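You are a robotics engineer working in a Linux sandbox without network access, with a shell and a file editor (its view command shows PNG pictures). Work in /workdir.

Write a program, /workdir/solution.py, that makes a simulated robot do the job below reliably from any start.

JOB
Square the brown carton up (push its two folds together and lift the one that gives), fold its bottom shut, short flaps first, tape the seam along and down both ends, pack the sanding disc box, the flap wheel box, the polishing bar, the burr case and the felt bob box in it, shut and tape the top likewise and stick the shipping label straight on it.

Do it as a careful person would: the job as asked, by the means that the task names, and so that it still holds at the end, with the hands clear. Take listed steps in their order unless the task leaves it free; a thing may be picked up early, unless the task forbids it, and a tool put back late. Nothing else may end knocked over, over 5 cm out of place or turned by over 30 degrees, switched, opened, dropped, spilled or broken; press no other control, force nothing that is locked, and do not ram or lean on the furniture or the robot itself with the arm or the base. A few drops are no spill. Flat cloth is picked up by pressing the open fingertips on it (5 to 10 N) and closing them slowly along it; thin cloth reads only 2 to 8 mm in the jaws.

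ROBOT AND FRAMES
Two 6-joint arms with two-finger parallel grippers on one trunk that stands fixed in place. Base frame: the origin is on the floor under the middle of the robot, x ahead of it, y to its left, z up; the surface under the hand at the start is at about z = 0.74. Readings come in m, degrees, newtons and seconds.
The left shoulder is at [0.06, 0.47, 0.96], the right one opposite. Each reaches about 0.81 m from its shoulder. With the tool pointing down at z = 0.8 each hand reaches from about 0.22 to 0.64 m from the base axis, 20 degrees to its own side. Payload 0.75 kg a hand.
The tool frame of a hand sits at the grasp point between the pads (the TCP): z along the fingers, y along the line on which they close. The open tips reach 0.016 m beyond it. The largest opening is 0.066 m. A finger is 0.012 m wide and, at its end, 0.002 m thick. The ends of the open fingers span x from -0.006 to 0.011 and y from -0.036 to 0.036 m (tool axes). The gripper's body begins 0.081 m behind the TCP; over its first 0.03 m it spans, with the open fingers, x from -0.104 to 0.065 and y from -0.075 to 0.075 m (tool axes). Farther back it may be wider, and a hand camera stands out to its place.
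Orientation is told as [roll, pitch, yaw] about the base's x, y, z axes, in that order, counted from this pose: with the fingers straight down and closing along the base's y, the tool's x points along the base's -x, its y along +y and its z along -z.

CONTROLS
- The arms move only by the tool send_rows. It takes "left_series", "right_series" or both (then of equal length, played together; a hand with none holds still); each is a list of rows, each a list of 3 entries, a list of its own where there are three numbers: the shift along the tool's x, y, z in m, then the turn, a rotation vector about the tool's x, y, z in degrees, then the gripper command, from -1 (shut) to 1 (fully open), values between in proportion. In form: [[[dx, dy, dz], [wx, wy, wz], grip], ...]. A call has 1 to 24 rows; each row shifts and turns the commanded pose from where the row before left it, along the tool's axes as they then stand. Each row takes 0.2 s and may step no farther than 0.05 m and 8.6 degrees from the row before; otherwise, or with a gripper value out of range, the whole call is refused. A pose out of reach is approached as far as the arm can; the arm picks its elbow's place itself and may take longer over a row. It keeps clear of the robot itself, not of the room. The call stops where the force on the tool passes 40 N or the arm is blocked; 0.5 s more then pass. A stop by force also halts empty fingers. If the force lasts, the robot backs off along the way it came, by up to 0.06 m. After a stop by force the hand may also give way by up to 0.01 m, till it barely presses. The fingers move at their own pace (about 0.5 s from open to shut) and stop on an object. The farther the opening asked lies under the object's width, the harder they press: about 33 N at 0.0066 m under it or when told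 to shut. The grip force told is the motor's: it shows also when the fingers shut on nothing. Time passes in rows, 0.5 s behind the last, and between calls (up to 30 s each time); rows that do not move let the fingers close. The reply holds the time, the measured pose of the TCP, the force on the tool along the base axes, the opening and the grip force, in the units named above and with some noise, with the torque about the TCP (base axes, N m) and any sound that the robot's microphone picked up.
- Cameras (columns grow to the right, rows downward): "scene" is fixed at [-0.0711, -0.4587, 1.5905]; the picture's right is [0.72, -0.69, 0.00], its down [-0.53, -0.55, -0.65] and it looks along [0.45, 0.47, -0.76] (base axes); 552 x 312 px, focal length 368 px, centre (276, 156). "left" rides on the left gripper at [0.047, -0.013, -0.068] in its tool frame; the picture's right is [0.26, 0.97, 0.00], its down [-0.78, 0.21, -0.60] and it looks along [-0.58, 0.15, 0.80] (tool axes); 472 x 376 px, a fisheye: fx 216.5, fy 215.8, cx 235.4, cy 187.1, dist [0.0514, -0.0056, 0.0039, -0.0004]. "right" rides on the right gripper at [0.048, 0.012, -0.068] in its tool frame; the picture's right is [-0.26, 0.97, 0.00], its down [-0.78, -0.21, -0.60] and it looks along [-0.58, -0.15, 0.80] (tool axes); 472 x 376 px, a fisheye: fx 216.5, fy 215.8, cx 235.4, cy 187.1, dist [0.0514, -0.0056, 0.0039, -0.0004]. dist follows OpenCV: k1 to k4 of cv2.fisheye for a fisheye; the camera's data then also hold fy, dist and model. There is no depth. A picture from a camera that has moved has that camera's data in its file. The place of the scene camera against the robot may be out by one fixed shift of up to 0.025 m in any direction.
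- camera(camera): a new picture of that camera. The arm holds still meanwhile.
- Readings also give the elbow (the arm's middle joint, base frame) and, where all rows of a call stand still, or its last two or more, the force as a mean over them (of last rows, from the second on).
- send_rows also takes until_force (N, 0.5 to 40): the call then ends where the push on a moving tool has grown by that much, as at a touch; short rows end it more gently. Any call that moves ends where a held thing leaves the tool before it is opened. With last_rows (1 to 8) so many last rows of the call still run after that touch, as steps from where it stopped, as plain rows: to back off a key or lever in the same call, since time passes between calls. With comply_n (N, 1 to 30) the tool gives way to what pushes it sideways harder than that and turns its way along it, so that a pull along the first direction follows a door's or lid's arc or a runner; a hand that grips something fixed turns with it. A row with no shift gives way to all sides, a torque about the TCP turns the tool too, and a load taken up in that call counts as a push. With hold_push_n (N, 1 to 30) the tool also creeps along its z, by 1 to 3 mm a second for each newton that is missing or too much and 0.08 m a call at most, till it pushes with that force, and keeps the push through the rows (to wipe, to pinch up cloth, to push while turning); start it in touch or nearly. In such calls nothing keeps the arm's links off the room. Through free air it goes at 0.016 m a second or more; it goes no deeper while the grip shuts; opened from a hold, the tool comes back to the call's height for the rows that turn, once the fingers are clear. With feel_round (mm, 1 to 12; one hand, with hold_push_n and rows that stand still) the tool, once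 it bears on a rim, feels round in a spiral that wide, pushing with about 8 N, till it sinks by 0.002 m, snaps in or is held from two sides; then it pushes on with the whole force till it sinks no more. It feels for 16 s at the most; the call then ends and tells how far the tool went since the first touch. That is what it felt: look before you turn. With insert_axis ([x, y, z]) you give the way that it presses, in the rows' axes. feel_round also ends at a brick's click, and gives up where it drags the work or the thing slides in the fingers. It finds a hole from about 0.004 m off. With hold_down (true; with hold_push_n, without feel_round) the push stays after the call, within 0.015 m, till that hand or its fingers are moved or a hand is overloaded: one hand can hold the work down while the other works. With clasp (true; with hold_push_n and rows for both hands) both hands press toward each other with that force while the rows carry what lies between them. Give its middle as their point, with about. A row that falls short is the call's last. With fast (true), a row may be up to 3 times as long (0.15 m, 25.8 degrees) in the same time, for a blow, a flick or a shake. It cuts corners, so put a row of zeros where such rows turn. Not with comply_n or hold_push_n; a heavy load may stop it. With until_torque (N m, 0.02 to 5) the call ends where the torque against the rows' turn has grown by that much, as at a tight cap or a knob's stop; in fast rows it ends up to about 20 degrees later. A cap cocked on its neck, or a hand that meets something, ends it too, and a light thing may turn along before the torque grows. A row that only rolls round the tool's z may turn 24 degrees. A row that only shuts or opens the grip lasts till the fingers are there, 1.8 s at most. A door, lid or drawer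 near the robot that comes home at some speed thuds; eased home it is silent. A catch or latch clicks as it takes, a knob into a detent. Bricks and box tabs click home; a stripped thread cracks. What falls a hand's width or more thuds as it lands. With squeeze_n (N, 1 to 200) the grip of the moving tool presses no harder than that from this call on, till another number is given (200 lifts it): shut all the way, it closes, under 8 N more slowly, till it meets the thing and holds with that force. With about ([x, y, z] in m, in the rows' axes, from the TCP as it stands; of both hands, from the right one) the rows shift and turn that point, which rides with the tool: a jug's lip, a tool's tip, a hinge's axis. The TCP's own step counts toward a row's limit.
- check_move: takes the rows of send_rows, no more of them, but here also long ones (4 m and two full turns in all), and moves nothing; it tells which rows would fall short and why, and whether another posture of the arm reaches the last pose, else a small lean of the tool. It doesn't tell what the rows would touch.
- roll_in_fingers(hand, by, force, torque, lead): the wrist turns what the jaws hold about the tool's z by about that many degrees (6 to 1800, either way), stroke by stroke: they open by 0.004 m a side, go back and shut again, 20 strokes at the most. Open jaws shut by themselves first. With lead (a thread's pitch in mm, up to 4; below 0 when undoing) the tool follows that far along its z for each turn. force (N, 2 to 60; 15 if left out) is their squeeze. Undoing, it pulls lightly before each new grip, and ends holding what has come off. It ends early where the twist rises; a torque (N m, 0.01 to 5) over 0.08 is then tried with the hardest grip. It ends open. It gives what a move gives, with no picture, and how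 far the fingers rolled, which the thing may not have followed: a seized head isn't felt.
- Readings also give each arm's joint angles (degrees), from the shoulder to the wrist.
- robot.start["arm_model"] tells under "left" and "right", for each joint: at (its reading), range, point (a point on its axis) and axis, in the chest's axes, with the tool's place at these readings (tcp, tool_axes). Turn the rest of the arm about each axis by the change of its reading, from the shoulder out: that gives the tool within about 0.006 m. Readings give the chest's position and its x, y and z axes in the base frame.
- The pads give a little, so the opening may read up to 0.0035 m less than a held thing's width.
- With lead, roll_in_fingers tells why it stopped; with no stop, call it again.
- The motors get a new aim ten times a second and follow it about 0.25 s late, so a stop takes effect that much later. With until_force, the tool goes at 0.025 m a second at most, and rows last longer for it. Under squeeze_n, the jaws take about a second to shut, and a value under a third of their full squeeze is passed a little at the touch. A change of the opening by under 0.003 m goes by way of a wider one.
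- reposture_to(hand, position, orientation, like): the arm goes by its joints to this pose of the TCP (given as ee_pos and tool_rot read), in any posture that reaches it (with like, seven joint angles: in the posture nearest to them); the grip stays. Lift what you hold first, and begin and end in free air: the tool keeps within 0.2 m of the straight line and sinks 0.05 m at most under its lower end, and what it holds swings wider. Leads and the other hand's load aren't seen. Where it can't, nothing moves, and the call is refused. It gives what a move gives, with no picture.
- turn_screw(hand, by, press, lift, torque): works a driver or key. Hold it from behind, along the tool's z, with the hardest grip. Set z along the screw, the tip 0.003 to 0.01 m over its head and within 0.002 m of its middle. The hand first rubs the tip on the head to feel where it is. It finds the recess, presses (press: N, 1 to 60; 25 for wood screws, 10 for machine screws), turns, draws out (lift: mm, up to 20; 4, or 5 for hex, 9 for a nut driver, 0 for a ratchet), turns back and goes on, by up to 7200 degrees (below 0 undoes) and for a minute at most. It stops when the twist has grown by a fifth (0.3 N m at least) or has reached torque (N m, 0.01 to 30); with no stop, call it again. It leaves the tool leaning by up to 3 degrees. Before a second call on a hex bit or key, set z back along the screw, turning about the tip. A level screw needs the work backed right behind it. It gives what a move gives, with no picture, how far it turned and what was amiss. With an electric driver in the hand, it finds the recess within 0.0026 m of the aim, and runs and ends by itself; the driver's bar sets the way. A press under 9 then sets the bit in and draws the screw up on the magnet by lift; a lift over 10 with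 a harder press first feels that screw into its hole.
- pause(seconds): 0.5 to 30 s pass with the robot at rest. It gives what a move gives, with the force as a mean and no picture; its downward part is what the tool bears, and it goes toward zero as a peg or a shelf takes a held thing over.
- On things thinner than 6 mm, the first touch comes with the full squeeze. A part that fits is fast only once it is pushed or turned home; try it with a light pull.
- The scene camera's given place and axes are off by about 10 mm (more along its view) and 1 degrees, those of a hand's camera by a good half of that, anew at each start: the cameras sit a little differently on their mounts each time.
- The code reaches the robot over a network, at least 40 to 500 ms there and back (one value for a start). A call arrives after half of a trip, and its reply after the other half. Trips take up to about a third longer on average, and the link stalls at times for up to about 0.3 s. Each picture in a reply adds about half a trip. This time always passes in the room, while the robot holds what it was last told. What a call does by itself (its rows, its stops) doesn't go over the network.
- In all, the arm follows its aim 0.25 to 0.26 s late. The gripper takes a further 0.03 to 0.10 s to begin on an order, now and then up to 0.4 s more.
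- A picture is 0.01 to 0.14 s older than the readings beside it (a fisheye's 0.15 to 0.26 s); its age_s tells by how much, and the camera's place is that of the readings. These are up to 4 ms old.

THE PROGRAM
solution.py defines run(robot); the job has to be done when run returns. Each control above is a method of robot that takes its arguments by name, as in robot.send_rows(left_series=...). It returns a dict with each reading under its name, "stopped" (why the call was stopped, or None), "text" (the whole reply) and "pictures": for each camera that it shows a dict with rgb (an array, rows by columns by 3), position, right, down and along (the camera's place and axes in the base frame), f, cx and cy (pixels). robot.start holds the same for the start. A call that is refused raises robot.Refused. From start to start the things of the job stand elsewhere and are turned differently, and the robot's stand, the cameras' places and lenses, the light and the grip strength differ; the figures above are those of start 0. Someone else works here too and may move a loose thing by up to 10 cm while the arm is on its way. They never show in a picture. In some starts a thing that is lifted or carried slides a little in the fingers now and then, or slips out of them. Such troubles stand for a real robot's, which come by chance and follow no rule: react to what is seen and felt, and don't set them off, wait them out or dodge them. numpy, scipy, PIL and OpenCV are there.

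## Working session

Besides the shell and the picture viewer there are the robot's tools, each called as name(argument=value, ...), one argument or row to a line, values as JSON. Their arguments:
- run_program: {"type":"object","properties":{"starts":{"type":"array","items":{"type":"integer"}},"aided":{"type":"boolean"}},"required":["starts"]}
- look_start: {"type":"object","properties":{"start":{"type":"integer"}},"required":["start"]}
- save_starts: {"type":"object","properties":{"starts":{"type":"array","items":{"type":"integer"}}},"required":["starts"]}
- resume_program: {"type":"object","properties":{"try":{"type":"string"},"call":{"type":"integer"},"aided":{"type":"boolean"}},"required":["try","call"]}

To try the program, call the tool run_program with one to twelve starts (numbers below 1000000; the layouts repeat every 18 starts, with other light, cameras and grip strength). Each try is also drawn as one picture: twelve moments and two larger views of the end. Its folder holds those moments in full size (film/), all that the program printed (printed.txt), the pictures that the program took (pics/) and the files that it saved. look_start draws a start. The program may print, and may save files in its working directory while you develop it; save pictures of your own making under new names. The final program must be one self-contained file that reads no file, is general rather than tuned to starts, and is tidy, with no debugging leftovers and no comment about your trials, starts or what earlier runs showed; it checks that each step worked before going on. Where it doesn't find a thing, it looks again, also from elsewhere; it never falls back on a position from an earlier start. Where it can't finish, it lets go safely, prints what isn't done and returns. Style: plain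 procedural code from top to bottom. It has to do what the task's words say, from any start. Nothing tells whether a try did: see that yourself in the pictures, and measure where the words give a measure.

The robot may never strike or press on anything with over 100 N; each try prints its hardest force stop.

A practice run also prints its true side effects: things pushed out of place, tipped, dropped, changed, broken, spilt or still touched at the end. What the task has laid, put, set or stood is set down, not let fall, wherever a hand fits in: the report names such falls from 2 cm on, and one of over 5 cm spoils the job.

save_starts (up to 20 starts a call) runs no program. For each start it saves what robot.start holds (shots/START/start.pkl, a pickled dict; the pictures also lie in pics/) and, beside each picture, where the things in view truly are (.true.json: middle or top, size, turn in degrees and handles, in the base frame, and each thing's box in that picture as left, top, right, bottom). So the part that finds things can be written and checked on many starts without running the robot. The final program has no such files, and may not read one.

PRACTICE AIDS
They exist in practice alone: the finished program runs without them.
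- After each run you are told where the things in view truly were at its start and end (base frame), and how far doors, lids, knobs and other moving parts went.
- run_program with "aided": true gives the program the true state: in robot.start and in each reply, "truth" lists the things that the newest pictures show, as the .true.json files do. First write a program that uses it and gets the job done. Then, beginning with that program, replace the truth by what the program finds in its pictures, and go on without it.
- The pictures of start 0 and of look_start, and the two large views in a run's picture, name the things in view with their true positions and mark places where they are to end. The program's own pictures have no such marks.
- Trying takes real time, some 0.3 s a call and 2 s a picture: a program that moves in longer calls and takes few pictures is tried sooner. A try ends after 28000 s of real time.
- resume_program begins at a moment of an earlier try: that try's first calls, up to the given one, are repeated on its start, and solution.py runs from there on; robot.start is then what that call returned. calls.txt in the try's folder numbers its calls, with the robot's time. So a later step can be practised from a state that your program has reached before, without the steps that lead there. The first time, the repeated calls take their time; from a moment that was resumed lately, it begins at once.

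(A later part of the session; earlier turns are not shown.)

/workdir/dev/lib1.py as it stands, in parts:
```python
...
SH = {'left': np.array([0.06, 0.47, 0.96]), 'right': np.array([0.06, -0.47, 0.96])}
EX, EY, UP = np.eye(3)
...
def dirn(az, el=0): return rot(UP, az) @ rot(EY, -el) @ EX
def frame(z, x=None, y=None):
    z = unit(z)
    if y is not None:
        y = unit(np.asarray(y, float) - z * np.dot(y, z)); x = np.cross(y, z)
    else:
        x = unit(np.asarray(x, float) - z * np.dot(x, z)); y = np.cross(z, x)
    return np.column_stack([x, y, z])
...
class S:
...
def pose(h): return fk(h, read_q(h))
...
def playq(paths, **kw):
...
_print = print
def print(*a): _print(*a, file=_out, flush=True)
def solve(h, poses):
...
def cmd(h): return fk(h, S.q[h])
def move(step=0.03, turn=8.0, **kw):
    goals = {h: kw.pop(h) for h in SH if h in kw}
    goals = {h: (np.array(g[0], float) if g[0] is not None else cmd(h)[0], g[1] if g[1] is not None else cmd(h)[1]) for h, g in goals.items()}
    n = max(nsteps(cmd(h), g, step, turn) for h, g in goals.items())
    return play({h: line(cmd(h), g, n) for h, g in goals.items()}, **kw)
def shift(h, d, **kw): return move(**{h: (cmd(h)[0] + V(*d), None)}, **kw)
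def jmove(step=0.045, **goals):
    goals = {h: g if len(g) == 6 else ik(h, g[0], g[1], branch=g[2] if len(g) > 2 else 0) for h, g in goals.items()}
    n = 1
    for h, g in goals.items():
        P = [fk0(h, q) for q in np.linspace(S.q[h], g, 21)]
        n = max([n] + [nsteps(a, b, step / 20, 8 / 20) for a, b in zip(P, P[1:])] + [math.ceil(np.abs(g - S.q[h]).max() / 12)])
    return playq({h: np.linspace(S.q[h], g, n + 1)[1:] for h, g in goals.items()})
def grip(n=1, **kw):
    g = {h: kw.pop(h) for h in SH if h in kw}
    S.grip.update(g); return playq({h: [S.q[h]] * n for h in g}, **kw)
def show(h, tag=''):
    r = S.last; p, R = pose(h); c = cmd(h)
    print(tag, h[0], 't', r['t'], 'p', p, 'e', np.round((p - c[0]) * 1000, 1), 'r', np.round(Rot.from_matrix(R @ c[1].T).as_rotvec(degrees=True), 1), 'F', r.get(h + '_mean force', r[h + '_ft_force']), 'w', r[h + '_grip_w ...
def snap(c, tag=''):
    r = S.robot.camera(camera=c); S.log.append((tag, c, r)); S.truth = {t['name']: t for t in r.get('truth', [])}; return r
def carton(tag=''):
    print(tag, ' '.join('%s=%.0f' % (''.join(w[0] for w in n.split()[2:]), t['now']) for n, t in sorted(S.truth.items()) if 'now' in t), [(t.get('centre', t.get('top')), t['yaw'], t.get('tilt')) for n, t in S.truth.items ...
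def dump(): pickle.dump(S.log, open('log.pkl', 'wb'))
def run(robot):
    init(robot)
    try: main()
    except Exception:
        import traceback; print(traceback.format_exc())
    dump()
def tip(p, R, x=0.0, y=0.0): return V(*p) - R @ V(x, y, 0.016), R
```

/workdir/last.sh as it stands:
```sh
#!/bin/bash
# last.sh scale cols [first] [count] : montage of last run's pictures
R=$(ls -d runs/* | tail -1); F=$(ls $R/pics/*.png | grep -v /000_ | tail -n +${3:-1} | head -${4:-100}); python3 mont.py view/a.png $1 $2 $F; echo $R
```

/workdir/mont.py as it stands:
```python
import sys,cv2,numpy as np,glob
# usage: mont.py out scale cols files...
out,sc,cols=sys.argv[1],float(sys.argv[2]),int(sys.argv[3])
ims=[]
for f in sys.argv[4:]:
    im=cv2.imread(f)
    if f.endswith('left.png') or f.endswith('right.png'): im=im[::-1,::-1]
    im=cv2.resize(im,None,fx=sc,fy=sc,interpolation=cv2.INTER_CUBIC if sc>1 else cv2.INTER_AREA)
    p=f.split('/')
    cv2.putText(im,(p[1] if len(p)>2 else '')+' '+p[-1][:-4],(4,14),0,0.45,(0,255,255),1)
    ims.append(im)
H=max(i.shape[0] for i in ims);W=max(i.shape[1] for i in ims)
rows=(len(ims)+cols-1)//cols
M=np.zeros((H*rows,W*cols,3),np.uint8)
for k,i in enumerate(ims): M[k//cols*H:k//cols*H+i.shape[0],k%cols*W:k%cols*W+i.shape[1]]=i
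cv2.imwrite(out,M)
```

View /workdir/view/a.png

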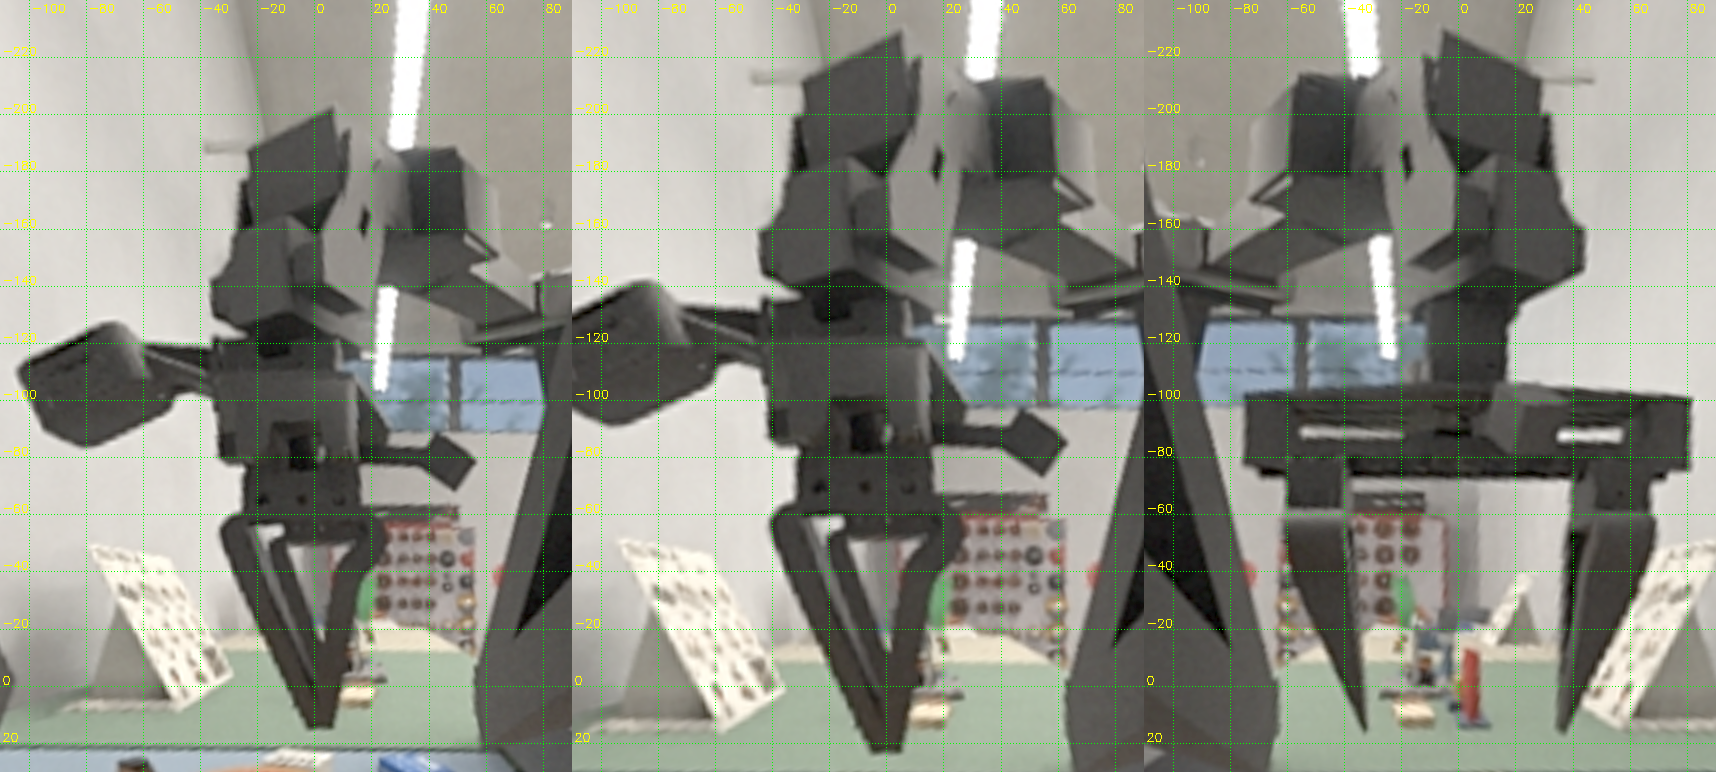

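```bash
cd /workdir
cat > dev/e4.py <<'E'
def T(): S.truth = {t['name']: t for t in S.last['truth']}; return S.truth
def main():
    cx = 0.345
    def RL(t): return frame(dirn(-90, -90 + t), x=EX)
    def RR(t): return frame(dirn(90, -90 + t), x=-EX)
    def RX(t): return frame(dirn(90, -90 + t), x=-EY)
    S.grip['left'] = -1
    jmove(left=tip([cx, 0.315, 0.84], RL(30)), right=tip([cx, -0.125, 0.84], RX(12)))
    move(left=tip([cx, 0.315, 0.752], RL(30)), right=tip([cx, -0.125, 0.752], RX(12)))
    move(left=tip([cx, 0.315, 0.744], RL(30)), right=tip([cx, -0.125, 0.746], RX(12)), step=0.003)
    move(right=tip([cx, -0.064, 0.746], RX(12)), step=0.01)
    show('left'); show('right'); T(); carton()
    S.grip['right'] = -1
    for name, R, z, x in [('x32', RX(32), 0.751, -0.0035), ('x32', RX(32), 0.749, -0.0035), ('y21', RR(21), 0.744, 0), ('y28', RR(28), 0.744, 0)]:
        y = T()['brown carton']['centre'][1] - 0.26
        move(right=tip([cx, y - 0.012, 0.765], R, x))
        move(right=tip([cx, y - 0.008, z], R, x), step=0.004)
        for k in range(1, 10):
            r = move(right=tip([cx, y + 0.006 * k, z], R, x), step=0.003)
            show('left'); show('right'); T(); carton(name)
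            if r['stopped'] or T()['brown carton back wall']['now'] < 175 or max(np.linalg.norm(r[h + '_ft_force']) for h in SH) > 28: break
        if T()['brown carton back wall']['now'] < 175: break
        shift('right', [0, -0.006 * k - 0.005, 0])
    snap('scene')
E
cat dev/lib1.py dev/e4.py > solution.py
```

```text
(no output)
```

run_program(
  starts=[13],
  aided=true,
)

```text
start 13: the program ran to its end; ended at 49 s after 30 calls; force stops 0; side effects: to carton is still touched; picture: runs/008_start13/film.png
truly, at the start (base frame, m): brown carton middle [0.345, 0.15, 0.742], turned -90.0 degrees; sanding disc box middle [0.244, 0.519, 0.759], turned 133.0 degrees; brown carton inside top [0.303, 0.15, 0.818], turned -90.0 degrees; flap wheel box middle [0.354, 0.532, 0.758], turned -36.0 degrees; polishing bar middle [0.556, 0.234, 0.753], turned 130.0 degrees; burr case middle [0.271, -0.387, 0.751], turned 114.0 degrees; felt bob box middle [0.384, -0.366, 0.757], turned -19.0 degrees; shipping label middle [0.473, 0.395, 0.815], turned -90.0 degrees; brown carton back wall middle [0.345, 0.0, 0.751], turned to 178.0 degrees (shut 90.0, open 0.0); brown carton back top flap middle [0.431, 0.0, 0.751], turned to 0.0 degrees (shut 90.0, open 0.0); brown carton back bottom flap middle [0.259, 0.0, 0.751], turned to 0.0 degrees (shut 90.0, open 0.0); brown carton front top flap middle [0.431, 0.15, 0.742], turned to 0.0 degrees (shut 90.0, open 0.0); brown carton left wall middle [0.345, 0.185, 0.748], turned to 2.0 degrees (shut 90.0, open 0.0); brown carton front bottom flap middle [0.259, 0.15, 0.742], turned to 0.0 degrees (shut 90.0, open 0.0); brown carton left top flap middle [0.428, 0.185, 0.748], turned to 0.0 degrees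 (shut 90.0, open 0.0); red tape gun middle [0.363, -0.215, 0.769], turned 0.0 degrees
truly, at the end (base frame, m): brown carton middle [0.358, 0.212, 0.744], turned -88.0 degrees; sanding disc box middle [0.244, 0.519, 0.759], turned 133.0 degrees; brown carton inside top [0.316, 0.209, 0.821], turned -88.0 degrees; flap wheel box middle [0.354, 0.532, 0.758], turned -36.0 degrees; polishing bar middle [0.556, 0.234, 0.753], turned 130.0 degrees; burr case middle [0.271, -0.387, 0.751], turned 114.0 degrees; felt bob box middle [0.384, -0.366, 0.757], turned -19.0 degrees; shipping label middle [0.473, 0.395, 0.815], turned -90.0 degrees; brown carton left wall middle [0.357, 0.247, 0.751], turned to 2.0 degrees (shut 90.0, open 0.0); brown carton right wall middle [0.364, 0.027, 0.743], turned to 2.0 degrees (shut 90.0, open 0.0); brown carton right bottom flap middle [0.281, 0.024, 0.743], turned to 0.0 degrees (shut 90.0, open 0.0); brown carton left bottom flap middle [0.275, 0.244, 0.751], turned to 0.0 degrees (shut 90.0, open 0.0); brown carton left top flap middle [0.439, 0.249, 0.751], turned to 0.0 degrees (shut 90.0, open 0.0); brown carton back wall middle [0.363, 0.062, 0.75], turned to 178.0 degrees (shut 90.0, open 0.0); brown carton back bottom flap middle [0.276, 0.059, 0.75], turned to 0.0 degrees (shut 90.0, open 0.0); brown carton front bottom flap middle [0.272, 0.209, 0.744], turned to 0.0 degrees (shut 90.0, open 0.0)
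truly, parts that move: brown carton back wall turns from 90 (shut) to 0 (open) degrees: 178 at the start, 178 to 178 on the way, 178 at the end; brown carton back top flap turns from 90 (shut) to 0 (open) degrees: 0 at the start, 0 to 0 on the way, 0 at the end; brown carton back bottom flap turns from 90 (shut) to 0 (open) degrees: 0 at the start, 0 to 0 on the way, 0 at the end; brown carton front top flap turns from 90 (shut) to 0 (open) degrees: 0 at the start, 0 to 0 on the way, 0 at the end; brown carton left wall turns from 90 (shut) to 0 (open) degrees: 2 at the start, 2 to 2 on the way, 2 at the end; brown carton front bottom flap turns from 90 (shut) to 0 (open) degrees: 0 at the start, 0 to 0.1 on the way, 0 at the end; brown carton left top flap turns from 90 (shut) to 0 (open) degrees: 0 at the start, 0 to 0 on the way, 0 at the end; brown carton left bottom flap turns from 90 (shut) to 0 (open) degrees: 0 at the start, 0 to 0 on the way, 0 at the end
```

```bash
cd /workdir; cat $(ls -d runs/* | tail -1)/out.txt | sed 's/ r \[.*F/ F/; s/ w 0.*//' 
```

```text
 l t 10.6 p [0.3453 0.3223 0.7573] e [ 0.3 -0.7 -0.6] F [-2.6, -0.3, 3.3]
 r t 10.6 p [ 0.345  -0.0669  0.7615] e [-0.   0.4 -0.1] F [-3.1, -5.0, 1.7]
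 bbf=0 btf=0 bw=178 fbf=0 lbf=0 ltf=0 lw=2 [([0.345, 0.199, 0.742], -90.0, 0), ([0.303, 0.199, 0.818], -90.0, None)]
 l t 15.6 p [0.3457 0.3222 0.757 ] e [ 0.7 -0.8 -0.9] F [-0.9, 0.7, 2.0]
 r t 15.6 p [ 0.3452 -0.0648  0.7628] e [0.2 1.6 0.1] F [-2.1, -3.9, 2.6]
x32 bbf=0 btf=0 bw=178 fbf=0 ftf=0 lbf=0 ltf=0 lw=2 [([0.344, 0.204, 0.742], -88.0, 0), ([0.302, 0.202, 0.819], -88.0, None)]
 l t 16.9 p [0.3473 0.3233 0.7571] e [ 2.3  0.3 -0.8] F [-1.6, 2.8, 2.0]
 r t 16.9 p [ 0.3473 -0.0616  0.7635] e [ 2.3 -1.2  0.8] F [-2.8, -6.9, 3.5]
x32 bbf=0 btf=0 bw=178 fbf=0 ftf=0 lbf=0 ltf=0 lw=2 [([0.345, 0.206, 0.742], -88.0, 0), ([0.303, 0.204, 0.819], -88.0, None)]
 l t 18.4 p [0.348  0.3247 0.7571] e [ 3.   1.7 -0.8] F [-1.4, 4.7, 2.8]
 r t 18.4 p [ 0.3477 -0.0571  0.7631] e [ 2.7 -2.6  0.4] F [-3.7, -10.6, 6.1]
x32 bbf=0 btf=0 bw=178 fbf=0 ftf=0 lbf=0 ltf=0 lw=2 [([0.346, 0.208, 0.744], -88.0, 1), ([0.304, 0.206, 0.82], -88.0, None)]
 l t 19.5 p [0.3489 0.3269 0.7567] e [ 3.9  3.9 -1.2] F [-2.7, 9.3, 6.8]
 r t 19.5 p [ 0.3508 -0.0549  0.7633] e [ 5.8 -6.4  0.5] F [-6.6, -18.1, 9.8]
x32 bbf=0 btf=0 bw=178 fbf=0 ftf=0 lbf=0 ltf=0 lw=2 [([0.348, 0.211, 0.743], -88.0, 1), ([0.306, 0.208, 0.82], -88.0, None)]
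 l t 20.7 p [0.3496 0.3284 0.7566] e [ 4.6  5.4 -1.2] F [-3.5, 13.4, 11.3]
 r t 20.7 p [ 0.3531 -0.0536  0.7625] e [  8.1 -11.2  -0.2] F [-7.0, -26.2, 14.8]
x32 bbf=0 btf=0 bw=178 fbf=0 ftf=0 lbf=0 ltf=0 lw=2 [([0.349, 0.212, 0.743], -88.0, 1), ([0.307, 0.209, 0.82], -88.0, None)]
 l t 26.6 p [0.3494 0.3259 0.7571] e [ 4.4  2.9 -0.8] F [-0.7, 6.4, 5.8]
 r t 26.6 p [ 0.3487 -0.0601  0.7587] e [ 3.7 -5.6 -2. ] F [-4.2, -14.1, 5.0]
x32 bbf=0 btf=0 bw=178 fbf=0 ftf=0 lbf=0 ltf=0 lw=2 [([0.353, 0.209, 0.742], -89.0, 0), ([0.311, 0.209, 0.819], -89.0, None)]
 l t 28.0 p [0.3502 0.3277 0.7569] e [ 5.2  4.7 -1. ] F [-2.5, 10.9, 12.1]
 r t 28.0 p [ 0.3521 -0.0583  0.7583] e [ 7.1 -9.9 -2.4] F [-3.8, -22.4, 8.3]
x32 bbf=0 btf=0 bw=178 fbf=0 ftf=0 lbf=0 ltf=0 lw=2 [([0.353, 0.211, 0.742], -89.0, 0), ([0.311, 0.21, 0.819], -89.0, None)]
 l t 29.4 p [0.3506 0.3288 0.7568] e [ 5.6  5.8 -1. ] F [-2.2, 15.3, 12.5]
 r t 29.4 p [ 0.3554 -0.0573  0.7578] e [ 10.4 -14.8  -3. ] F [-4.9, -28.4, 11.2]
x32 bbf=0 btf=0 bw=178 fbf=0 ftf=0 lbf=0 ltf=0 lw=2 [([0.354, 0.212, 0.742], -89.0, 0), ([0.312, 0.212, 0.819], -89.0, None)]
 l t 37.4 p [0.3488 0.3256 0.757 ] e [ 3.8  2.6 -0.9] F [-1.4, 7.6, 7.9]
 r t 37.4 p [ 0.3494 -0.0568  0.7554] e [ 4.4 -9.  -3.5] F [-6.4, -19.7, 7.6]
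y21 bbf=0 btf=0 bw=178 fbf=0 ftf=0 lbf=0 ltf=0 lw=2 [([0.354, 0.21, 0.743], -89.0, 1), ([0.312, 0.208, 0.82], -89.0, None)]
 l t 38.8 p [0.3494 0.327  0.7568] e [ 4.4  4.  -1.1] F [-3.8, 10.6, 9.8]
 r t 38.8 p [ 0.3514 -0.0553  0.7557] e [  6.4 -13.5  -3.3] F [-7.3, -25.0, 10.2]
y21 bbf=0 btf=0 bw=178 fbf=0 ftf=0 lbf=0 ltf=0 lw=2 [([0.355, 0.211, 0.743], -89.0, 1), ([0.313, 0.209, 0.82], -89.0, None)]
 l t 40.0 p [0.35   0.3285 0.7567] e [ 5.   5.5 -1.1] F [-4.1, 14.2, 15.2]
 r t 40.0 p [ 0.3534 -0.0539  0.7554] e [  8.4 -18.1  -3.6] F [-7.9, -32.1, 14.5]
y21 bbf=0 btf=0 bw=178 fbf=0 ftf=0 lbf=0 ltf=0 lw=2 [([0.356, 0.212, 0.743], -89.0, 1), ([0.314, 0.21, 0.82], -89.0, None)]
 l t 45.9 p [0.3492 0.3267 0.7569] e [ 4.2  3.7 -0.9] F [-1.3, 9.8, 6.2]
 r t 45.9 p [ 0.3504 -0.0571  0.7571] e [ 5.4 -7.6 -1. ] F [-6.8, -20.5, 11.4]
y28 bbf=0 btf=0 bw=178 fbf=0 ftf=0 lbf=0 ltf=0 lw=2 [([0.357, 0.211, 0.743], -88.0, 1), ([0.315, 0.208, 0.82], -88.0, None)]
 l t 47.3 p [0.3498 0.328  0.7567] e [ 4.8  5.  -1.1] F [-2.7, 12.8, 11.6]
 r t 47.3 p [ 0.3519 -0.056   0.7572] e [  6.9 -12.5  -0.9] F [-8.1, -27.0, 12.8]
y28 bbf=0 btf=0 bw=178 fbf=0 ftf=0 lbf=0 ltf=0 lw=2 [([0.358, 0.212, 0.743], -88.0, 1), ([0.316, 0.209, 0.82], -88.0, None)]
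```

```bash
cd /workdir; cat >> dev/lib1.py <<'E'
def T(): S.truth = {t['name']: t for t in S.last['truth']}; return S.truth
def brief(tag=''):
    r = S.last; T()
    print(r['t'], *['%s e%s F%s' % (h[0], np.round((pose(h)[0] - cmd(h)[0]) * 1000).astype(int), np.round(r[h + '_ft_force']).astype(int)) for h in SH], end=' ')
    carton(tag)
E
sed -i "s/^def print(\*a): _print(\*a, file=_out, flush=True)/def print(*a, **k): _print(*a, file=_out, flush=True, **k)/; s/if n in ('brown carton', 'brown carton inside')\])/if n in ('brown carton', 'brown carton inside')][:1])/" dev/lib1.py
cat > dev/e4.py <<'E'
def main():
    cx = 0.345
    def RL(t): return frame(dirn(-90, -90 + t), x=EX)
    def RR(t): return frame(dirn(90, -90 + t), x=-EX)
    def RX(t): return frame(dirn(90, -90 + t), x=-EY)
    S.grip['left'] = -1
    jmove(left=tip([cx, 0.315, 0.84], RL(30)), right=tip([cx, -0.125, 0.84], RX(12)))
    move(left=tip([cx, 0.315, 0.752], RL(30)), right=tip([cx, -0.125, 0.752], RX(12)))
    move(left=tip([cx, 0.315, 0.7445], RL(30)), right=tip([cx, -0.125, 0.746], RX(12)), step=0.003)
    move(right=tip([cx, -0.064, 0.746], RX(12)), step=0.01)
    brief()
    opened = lambda: T()['brown carton back wall']['now'] < 176
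    for name, R, z, x in [('x32', RX(32), 0.751, -0.0035), ('x32', RX(32), 0.749, -0.0035), ('x20', RX(20), 0.746, -0.0035)]:
        y = T()['brown carton']['centre'][1] - 0.26
        move(right=tip([cx, y - 0.012, 0.765], R, x))
        move(right=tip([cx, y - 0.008, z], R, x), step=0.004)
        move(right=tip([cx, -0.036, z], R, x), step=0.004); brief(name)
        for k in range(1, 7):
            r = shift('right', [0, 0.0015, 0.005], step=0.003); brief()
            if r['stopped']: break
        if opened(): break
        shift('right', [0, -0.01, -0.025]); shift('right', [0, -0.025, 0])
    snap('right'); snap('left')
E
cat dev/lib1.py dev/e4.py > solution.py
```

```text
(no output)
```

run_program(
  starts=[13],
  aided=true,
)

```text
start 13: the program ran to its end; ended at 54 s after 37 calls; force stops 0; side effects: to carton is still touched; to carton right is still touched; to carton back is still touched; picture: runs/009_start13/film.png
truly, at the start (base frame, m): brown carton middle [0.345, 0.15, 0.742], turned -90.0 degrees; sanding disc box middle [0.244, 0.519, 0.759], turned 133.0 degrees; brown carton inside top [0.303, 0.15, 0.818], turned -90.0 degrees; flap wheel box middle [0.354, 0.532, 0.758], turned -36.0 degrees; polishing bar middle [0.556, 0.234, 0.753], turned 130.0 degrees; burr case middle [0.271, -0.387, 0.751], turned 114.0 degrees; felt bob box middle [0.384, -0.366, 0.757], turned -19.0 degrees; shipping label middle [0.473, 0.395, 0.815], turned -90.0 degrees; brown carton back wall middle [0.345, 0.0, 0.751], turned to 178.0 degrees (shut 90.0, open 0.0); brown carton back top flap middle [0.431, 0.0, 0.751], turned to 0.0 degrees (shut 90.0, open 0.0); brown carton back bottom flap middle [0.259, 0.0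, 0.751], turned to 0.0 degrees (shut 90.0, open 0.0); brown carton front top flap middle [0.431, 0.15, 0.742], turned to 0.0 degrees (shut 90.0, open 0.0); brown carton left wall middle [0.345, 0.185, 0.748], turned to 2.0 degrees (shut 90.0, open 0.0); brown carton front bottom flap middle [0.259, 0.15, 0.742], turned to 0.0 degrees (shut 90.0, open 0.0); brown carton left top flap middle [0.428, 0.185, 0.748], turned to 0.0 degrees (shut 90.0, open 0.0); red tape gun middle [0.363, -0.215, 0.769], turned 0.0 degrees
truly, at the end (base frame, m): brown carton middle [0.356, 0.212, 0.744], turned -90.0 degrees; sanding disc box middle [0.244, 0.519, 0.759], turned 133.0 degrees; brown carton inside top [0.315, 0.211, 0.821], turned -90.0 degrees; flap wheel box middle [0.354, 0.532, 0.758], turned -36.0 degrees; polishing bar middle [0.556, 0.234, 0.753], turned 130.0 degrees; burr case middle [0.271, -0.387, 0.751], turned 114.0 degrees; felt bob box middle [0.384, -0.366, 0.757], turned -19.0 degrees; shipping label middle [0.473, 0.395, 0.815], turned -90.0 degrees; brown carton left wall middle [0.356, 0.248, 0.758], turned to 7.8 degrees (shut 90.0, open 0.0); brown carton right wall middle [0.356, 0.027, 0.752], turned to 7.8 degrees (shut 90.0, open 0.0); brown carton left bottom flap middle [0.274, 0.248, 0.76], turned to 0.0 degrees (shut 90.0, open 0.0); brown carton right bottom flap middle [0.273, 0.027, 0.753], turned to 0.0 degrees (shut 90.0, open 0.0); brown carton back wall middle [0.356, 0.063, 0.767], turned to 172.2 degrees (shut 90.0, open 0.0); brown carton left top flap middle [0.438, 0.247, 0.757], turned to 0.0 degrees (shut 90.0, open 0.0); brown carton front bottom flap middle [0.269, 0.212, 0.745], turned to 0.1 degrees (shut 90.0, open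 0.0); brown carton back bottom flap middle [0.269, 0.063, 0.768], turned to 0.0 degrees (shut 90.0, open 0.0)
truly, parts that move: brown carton back wall turns from 90 (shut) to 0 (open) degrees: 178 at the start, 172.2 to 178 on the way, 172.2 at the end; brown carton back top flap turns from 90 (shut) to 0 (open) degrees: 0 at the start, 0 to 0 on the way, 0 at the end; brown carton back bottom flap turns from 90 (shut) to 0 (open) degrees: 0 at the start, 0 to 0 on the way, 0 at the end; brown carton front top flap turns from 90 (shut) to 0 (open) degrees: 0 at the start, 0 to 0.5 on the way, 0.5 at the end; brown carton left wall turns from 90 (shut) to 0 (open) degrees: 2 at the start, 2 to 7.8 on the way, 7.8 at the end; brown carton front bottom flap turns from 90 (shut) to 0 (open) degrees: 0 at the start, 0 to 0.1 on the way, 0.1 at the end; brown carton left top flap turns from 90 (shut) to 0 (open) degrees: 0 at the start, 0 to 0 on the way, 0 at the end; brown carton left bottom flap turns from 90 (shut) to 0 (open) degrees: 0 at the start, 0 to 0 on the way, 0 at the end
```

```bash
cd /workdir; cat $(ls -d runs/* | tail -1)/out.txt; ./last.sh 1.3 2
```

```text
10.6 l e[ 0  0 -1] F[-3  0  3] r e[1 1 0] F[-3 -4  2]  bbf=0 btf=0 bw=178 fbf=0 lbf=0 ltf=0 lw=2 [([0.345, 0.199, 0.742], -90.0, 0)]
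16.4 l e[ 4  5 -1] F[-1 12  8] r e[ 5 -6  0] F[ -6 -22  14] x32 bbf=0 btf=0 bw=178 fbf=0 ftf=0 lbf=0 ltf=0 lw=2 [([0.347, 0.212, 0.744], -89.0, 1)]
17.6 l e[ 4  5 -2] F[0 8 2] r e[ 3 -4 -3] F[ 1 -8 -1]  bbf=0 btf=0 bw=178 fbf=0 ftf=0 lbf=0 ltf=0 lw=2 [([0.347, 0.212, 0.744], -89.0, 1)]
18.8 l e[ 2  2 -1] F[-1  0  2] r e[0 2 0] F[ 0  0 -3]  bbf=0 btf=0 bw=178 fbf=0 ftf=0 lbf=0 ltf=0 lw=2 [([0.346, 0.209, 0.744], -89.0, 1)]
20.0 l e[ 2  2 -1] F[-2  1  2] r e[ 0  2 -1] F[ 1  0 -4]  bbf=0 btf=0 bw=178 fbf=0 ftf=0 lbf=0 ltf=0 lw=2 [([0.346, 0.208, 0.744], -89.0, 1)]
21.2 l e[ 3  2 -1] F[-1  1  1] r e[ 0  2 -1] F[ 0  0 -3]  bbf=0 btf=0 bw=178 fbf=0 ftf=0 lbf=0 ltf=0 lw=2 [([0.346, 0.208, 0.744], -89.0, 1)]
22.4 l e[ 3  2 -1] F[-2  1  1] r e[0 2 0] F[ 0  0 -3]  bbf=0 btf=0 bw=178 fbf=0 ftf=0 lbf=0 ltf=0 lw=2 [([0.346, 0.208, 0.744], -89.0, 1)]
23.6 l e[ 3  2 -1] F[-1  0  2] r e[-1  2 -2] F[ 0  0 -4]  bbf=0 btf=0 bw=178 fbf=0 ftf=0 lbf=0 ltf=0 lw=2 [([0.346, 0.208, 0.744], -89.0, 1)]
30.8 l e[ 5  6 -2] F[-1 14  9] r e[ 5 -8  1] F[ -8 -24  15] x32 bbf=0 btf=0 bw=178 fbf=0 ftf=0 lbf=0 ltf=0 lw=2 [([0.35, 0.213, 0.743], -89.0, 1)]
32.1 l e[ 4  6 -2] F[-2  9 10] r e[ 4 -4  0] F[ 2 -4 -1]  bbf=0 btf=0 bw=178 fbf=0 ftf=0 lbf=0 ltf=0 lw=2 [([0.35, 0.213, 0.743], -89.0, 1)]
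33.3 l e[ 4  6 -2] F[-1 10  9] r e[0 2 0] F[ 0  0 -4]  bbf=0 btf=0 bw=178 fbf=0 ftf=0 lbf=0 ltf=0 lw=2 [([0.349, 0.213, 0.743], -89.0, 1)]
34.5 l e[ 5  5 -1] F[-1 14 14] r e[1 2 0] F[ 0  0 -3]  bbf=0 btf=0 bw=178 fbf=0 ftf=0 lbf=0 ltf=0 lw=2 [([0.349, 0.212, 0.743], -89.0, 1)]
35.7 l e[ 3  1 -1] F[0 1 2] r e[0 2 1] F[ 0  0 -4]  bbf=0 btf=0 bw=178 fbf=0 ftf=0 lbf=0 ltf=0 lw=2 [([0.348, 0.208, 0.743], -88.0, 1)]
36.9 l e[ 3  1 -1] F[0 2 2] r e[0 1 0] F[ 0  0 -4]  bbf=0 btf=0 bw=178 fbf=0 ftf=0 lbf=0 ltf=0 lw=2 [([0.348, 0.208, 0.743], -88.0, 1)]
38.1 l e[ 3  1 -1] F[-1  2  3] r e[1 2 0] F[ 0  1 -4]  bbf=0 btf=0 bw=178 fbf=0 ftf=0 lbf=0 ltf=0 lw=2 [([0.348, 0.208, 0.743], -88.0, 1)]
45.9 l e[ 4  4 -2] F[-3 10 11] r e[  8 -12  -2] F[ -5 -23  10] x20 bbf=0 btf=0 bw=178 fbf=0 ftf=0 lbf=0 ltf=0 lw=2 [([0.356, 0.211, 0.743], -90.0, 1)]
47.1 l e[ 4  4 -1] F[-3  7  7] r e[  9 -13  -7] F[  0 -14  -2]  bbf=0 btf=0 bw=178 fbf=0 ftf=0 lbf=0 ltf=0 lw=2 [([0.356, 0.211, 0.743], -90.0, 1)]
48.3 l e[ 4  4 -1] F[-1  9  6] r e[  7 -14 -11] F[  0 -16  -3]  bbf=0 btf=0 bw=178 fbf=0 ftf=0 lbf=0 ltf=0 lw=2 [([0.355, 0.211, 0.744], -90.0, 1)]
49.8 l e[ 4  4 -1] F[-2  9  6] r e[  7 -15 -14] F[  0 -16  -4]  bbf=0 btf=0 bw=178 fbf=0 ftf=0 lbf=0 ltf=0 lw=2 [([0.355, 0.211, 0.744], -90.0, 1)]
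51.0 l e[ 4  4 -1] F[-1  9  7] r e[  7 -17 -16] F[ -1 -18  -4]  bbf=0 btf=0 bw=177 fbf=0 ftf=0 lbf=0 ltf=0 lw=3 [([0.355, 0.211, 0.744], -90.0, 1)]
52.2 l e[ 4  4 -2] F[-2 11  7] r e[  8 -17 -16] F[  0 -19  -4]  bbf=0 btf=0 bw=175 fbf=0 ftf=0 lbf=0 ltf=0 lw=5 [([0.355, 0.211, 0.744], -90.0, 1)]
53.4 l e[ 4  5 -2] F[-2 10  7] r e[  8 -18 -16] F[  0 -21  -2]  bbf=0 btf=0 bw=173 fbf=0 ftf=0 lbf=0 ltf=0 lw=7 [([0.356, 0.211, 0.744], -90.0, 1)]
runs/009_start13
```

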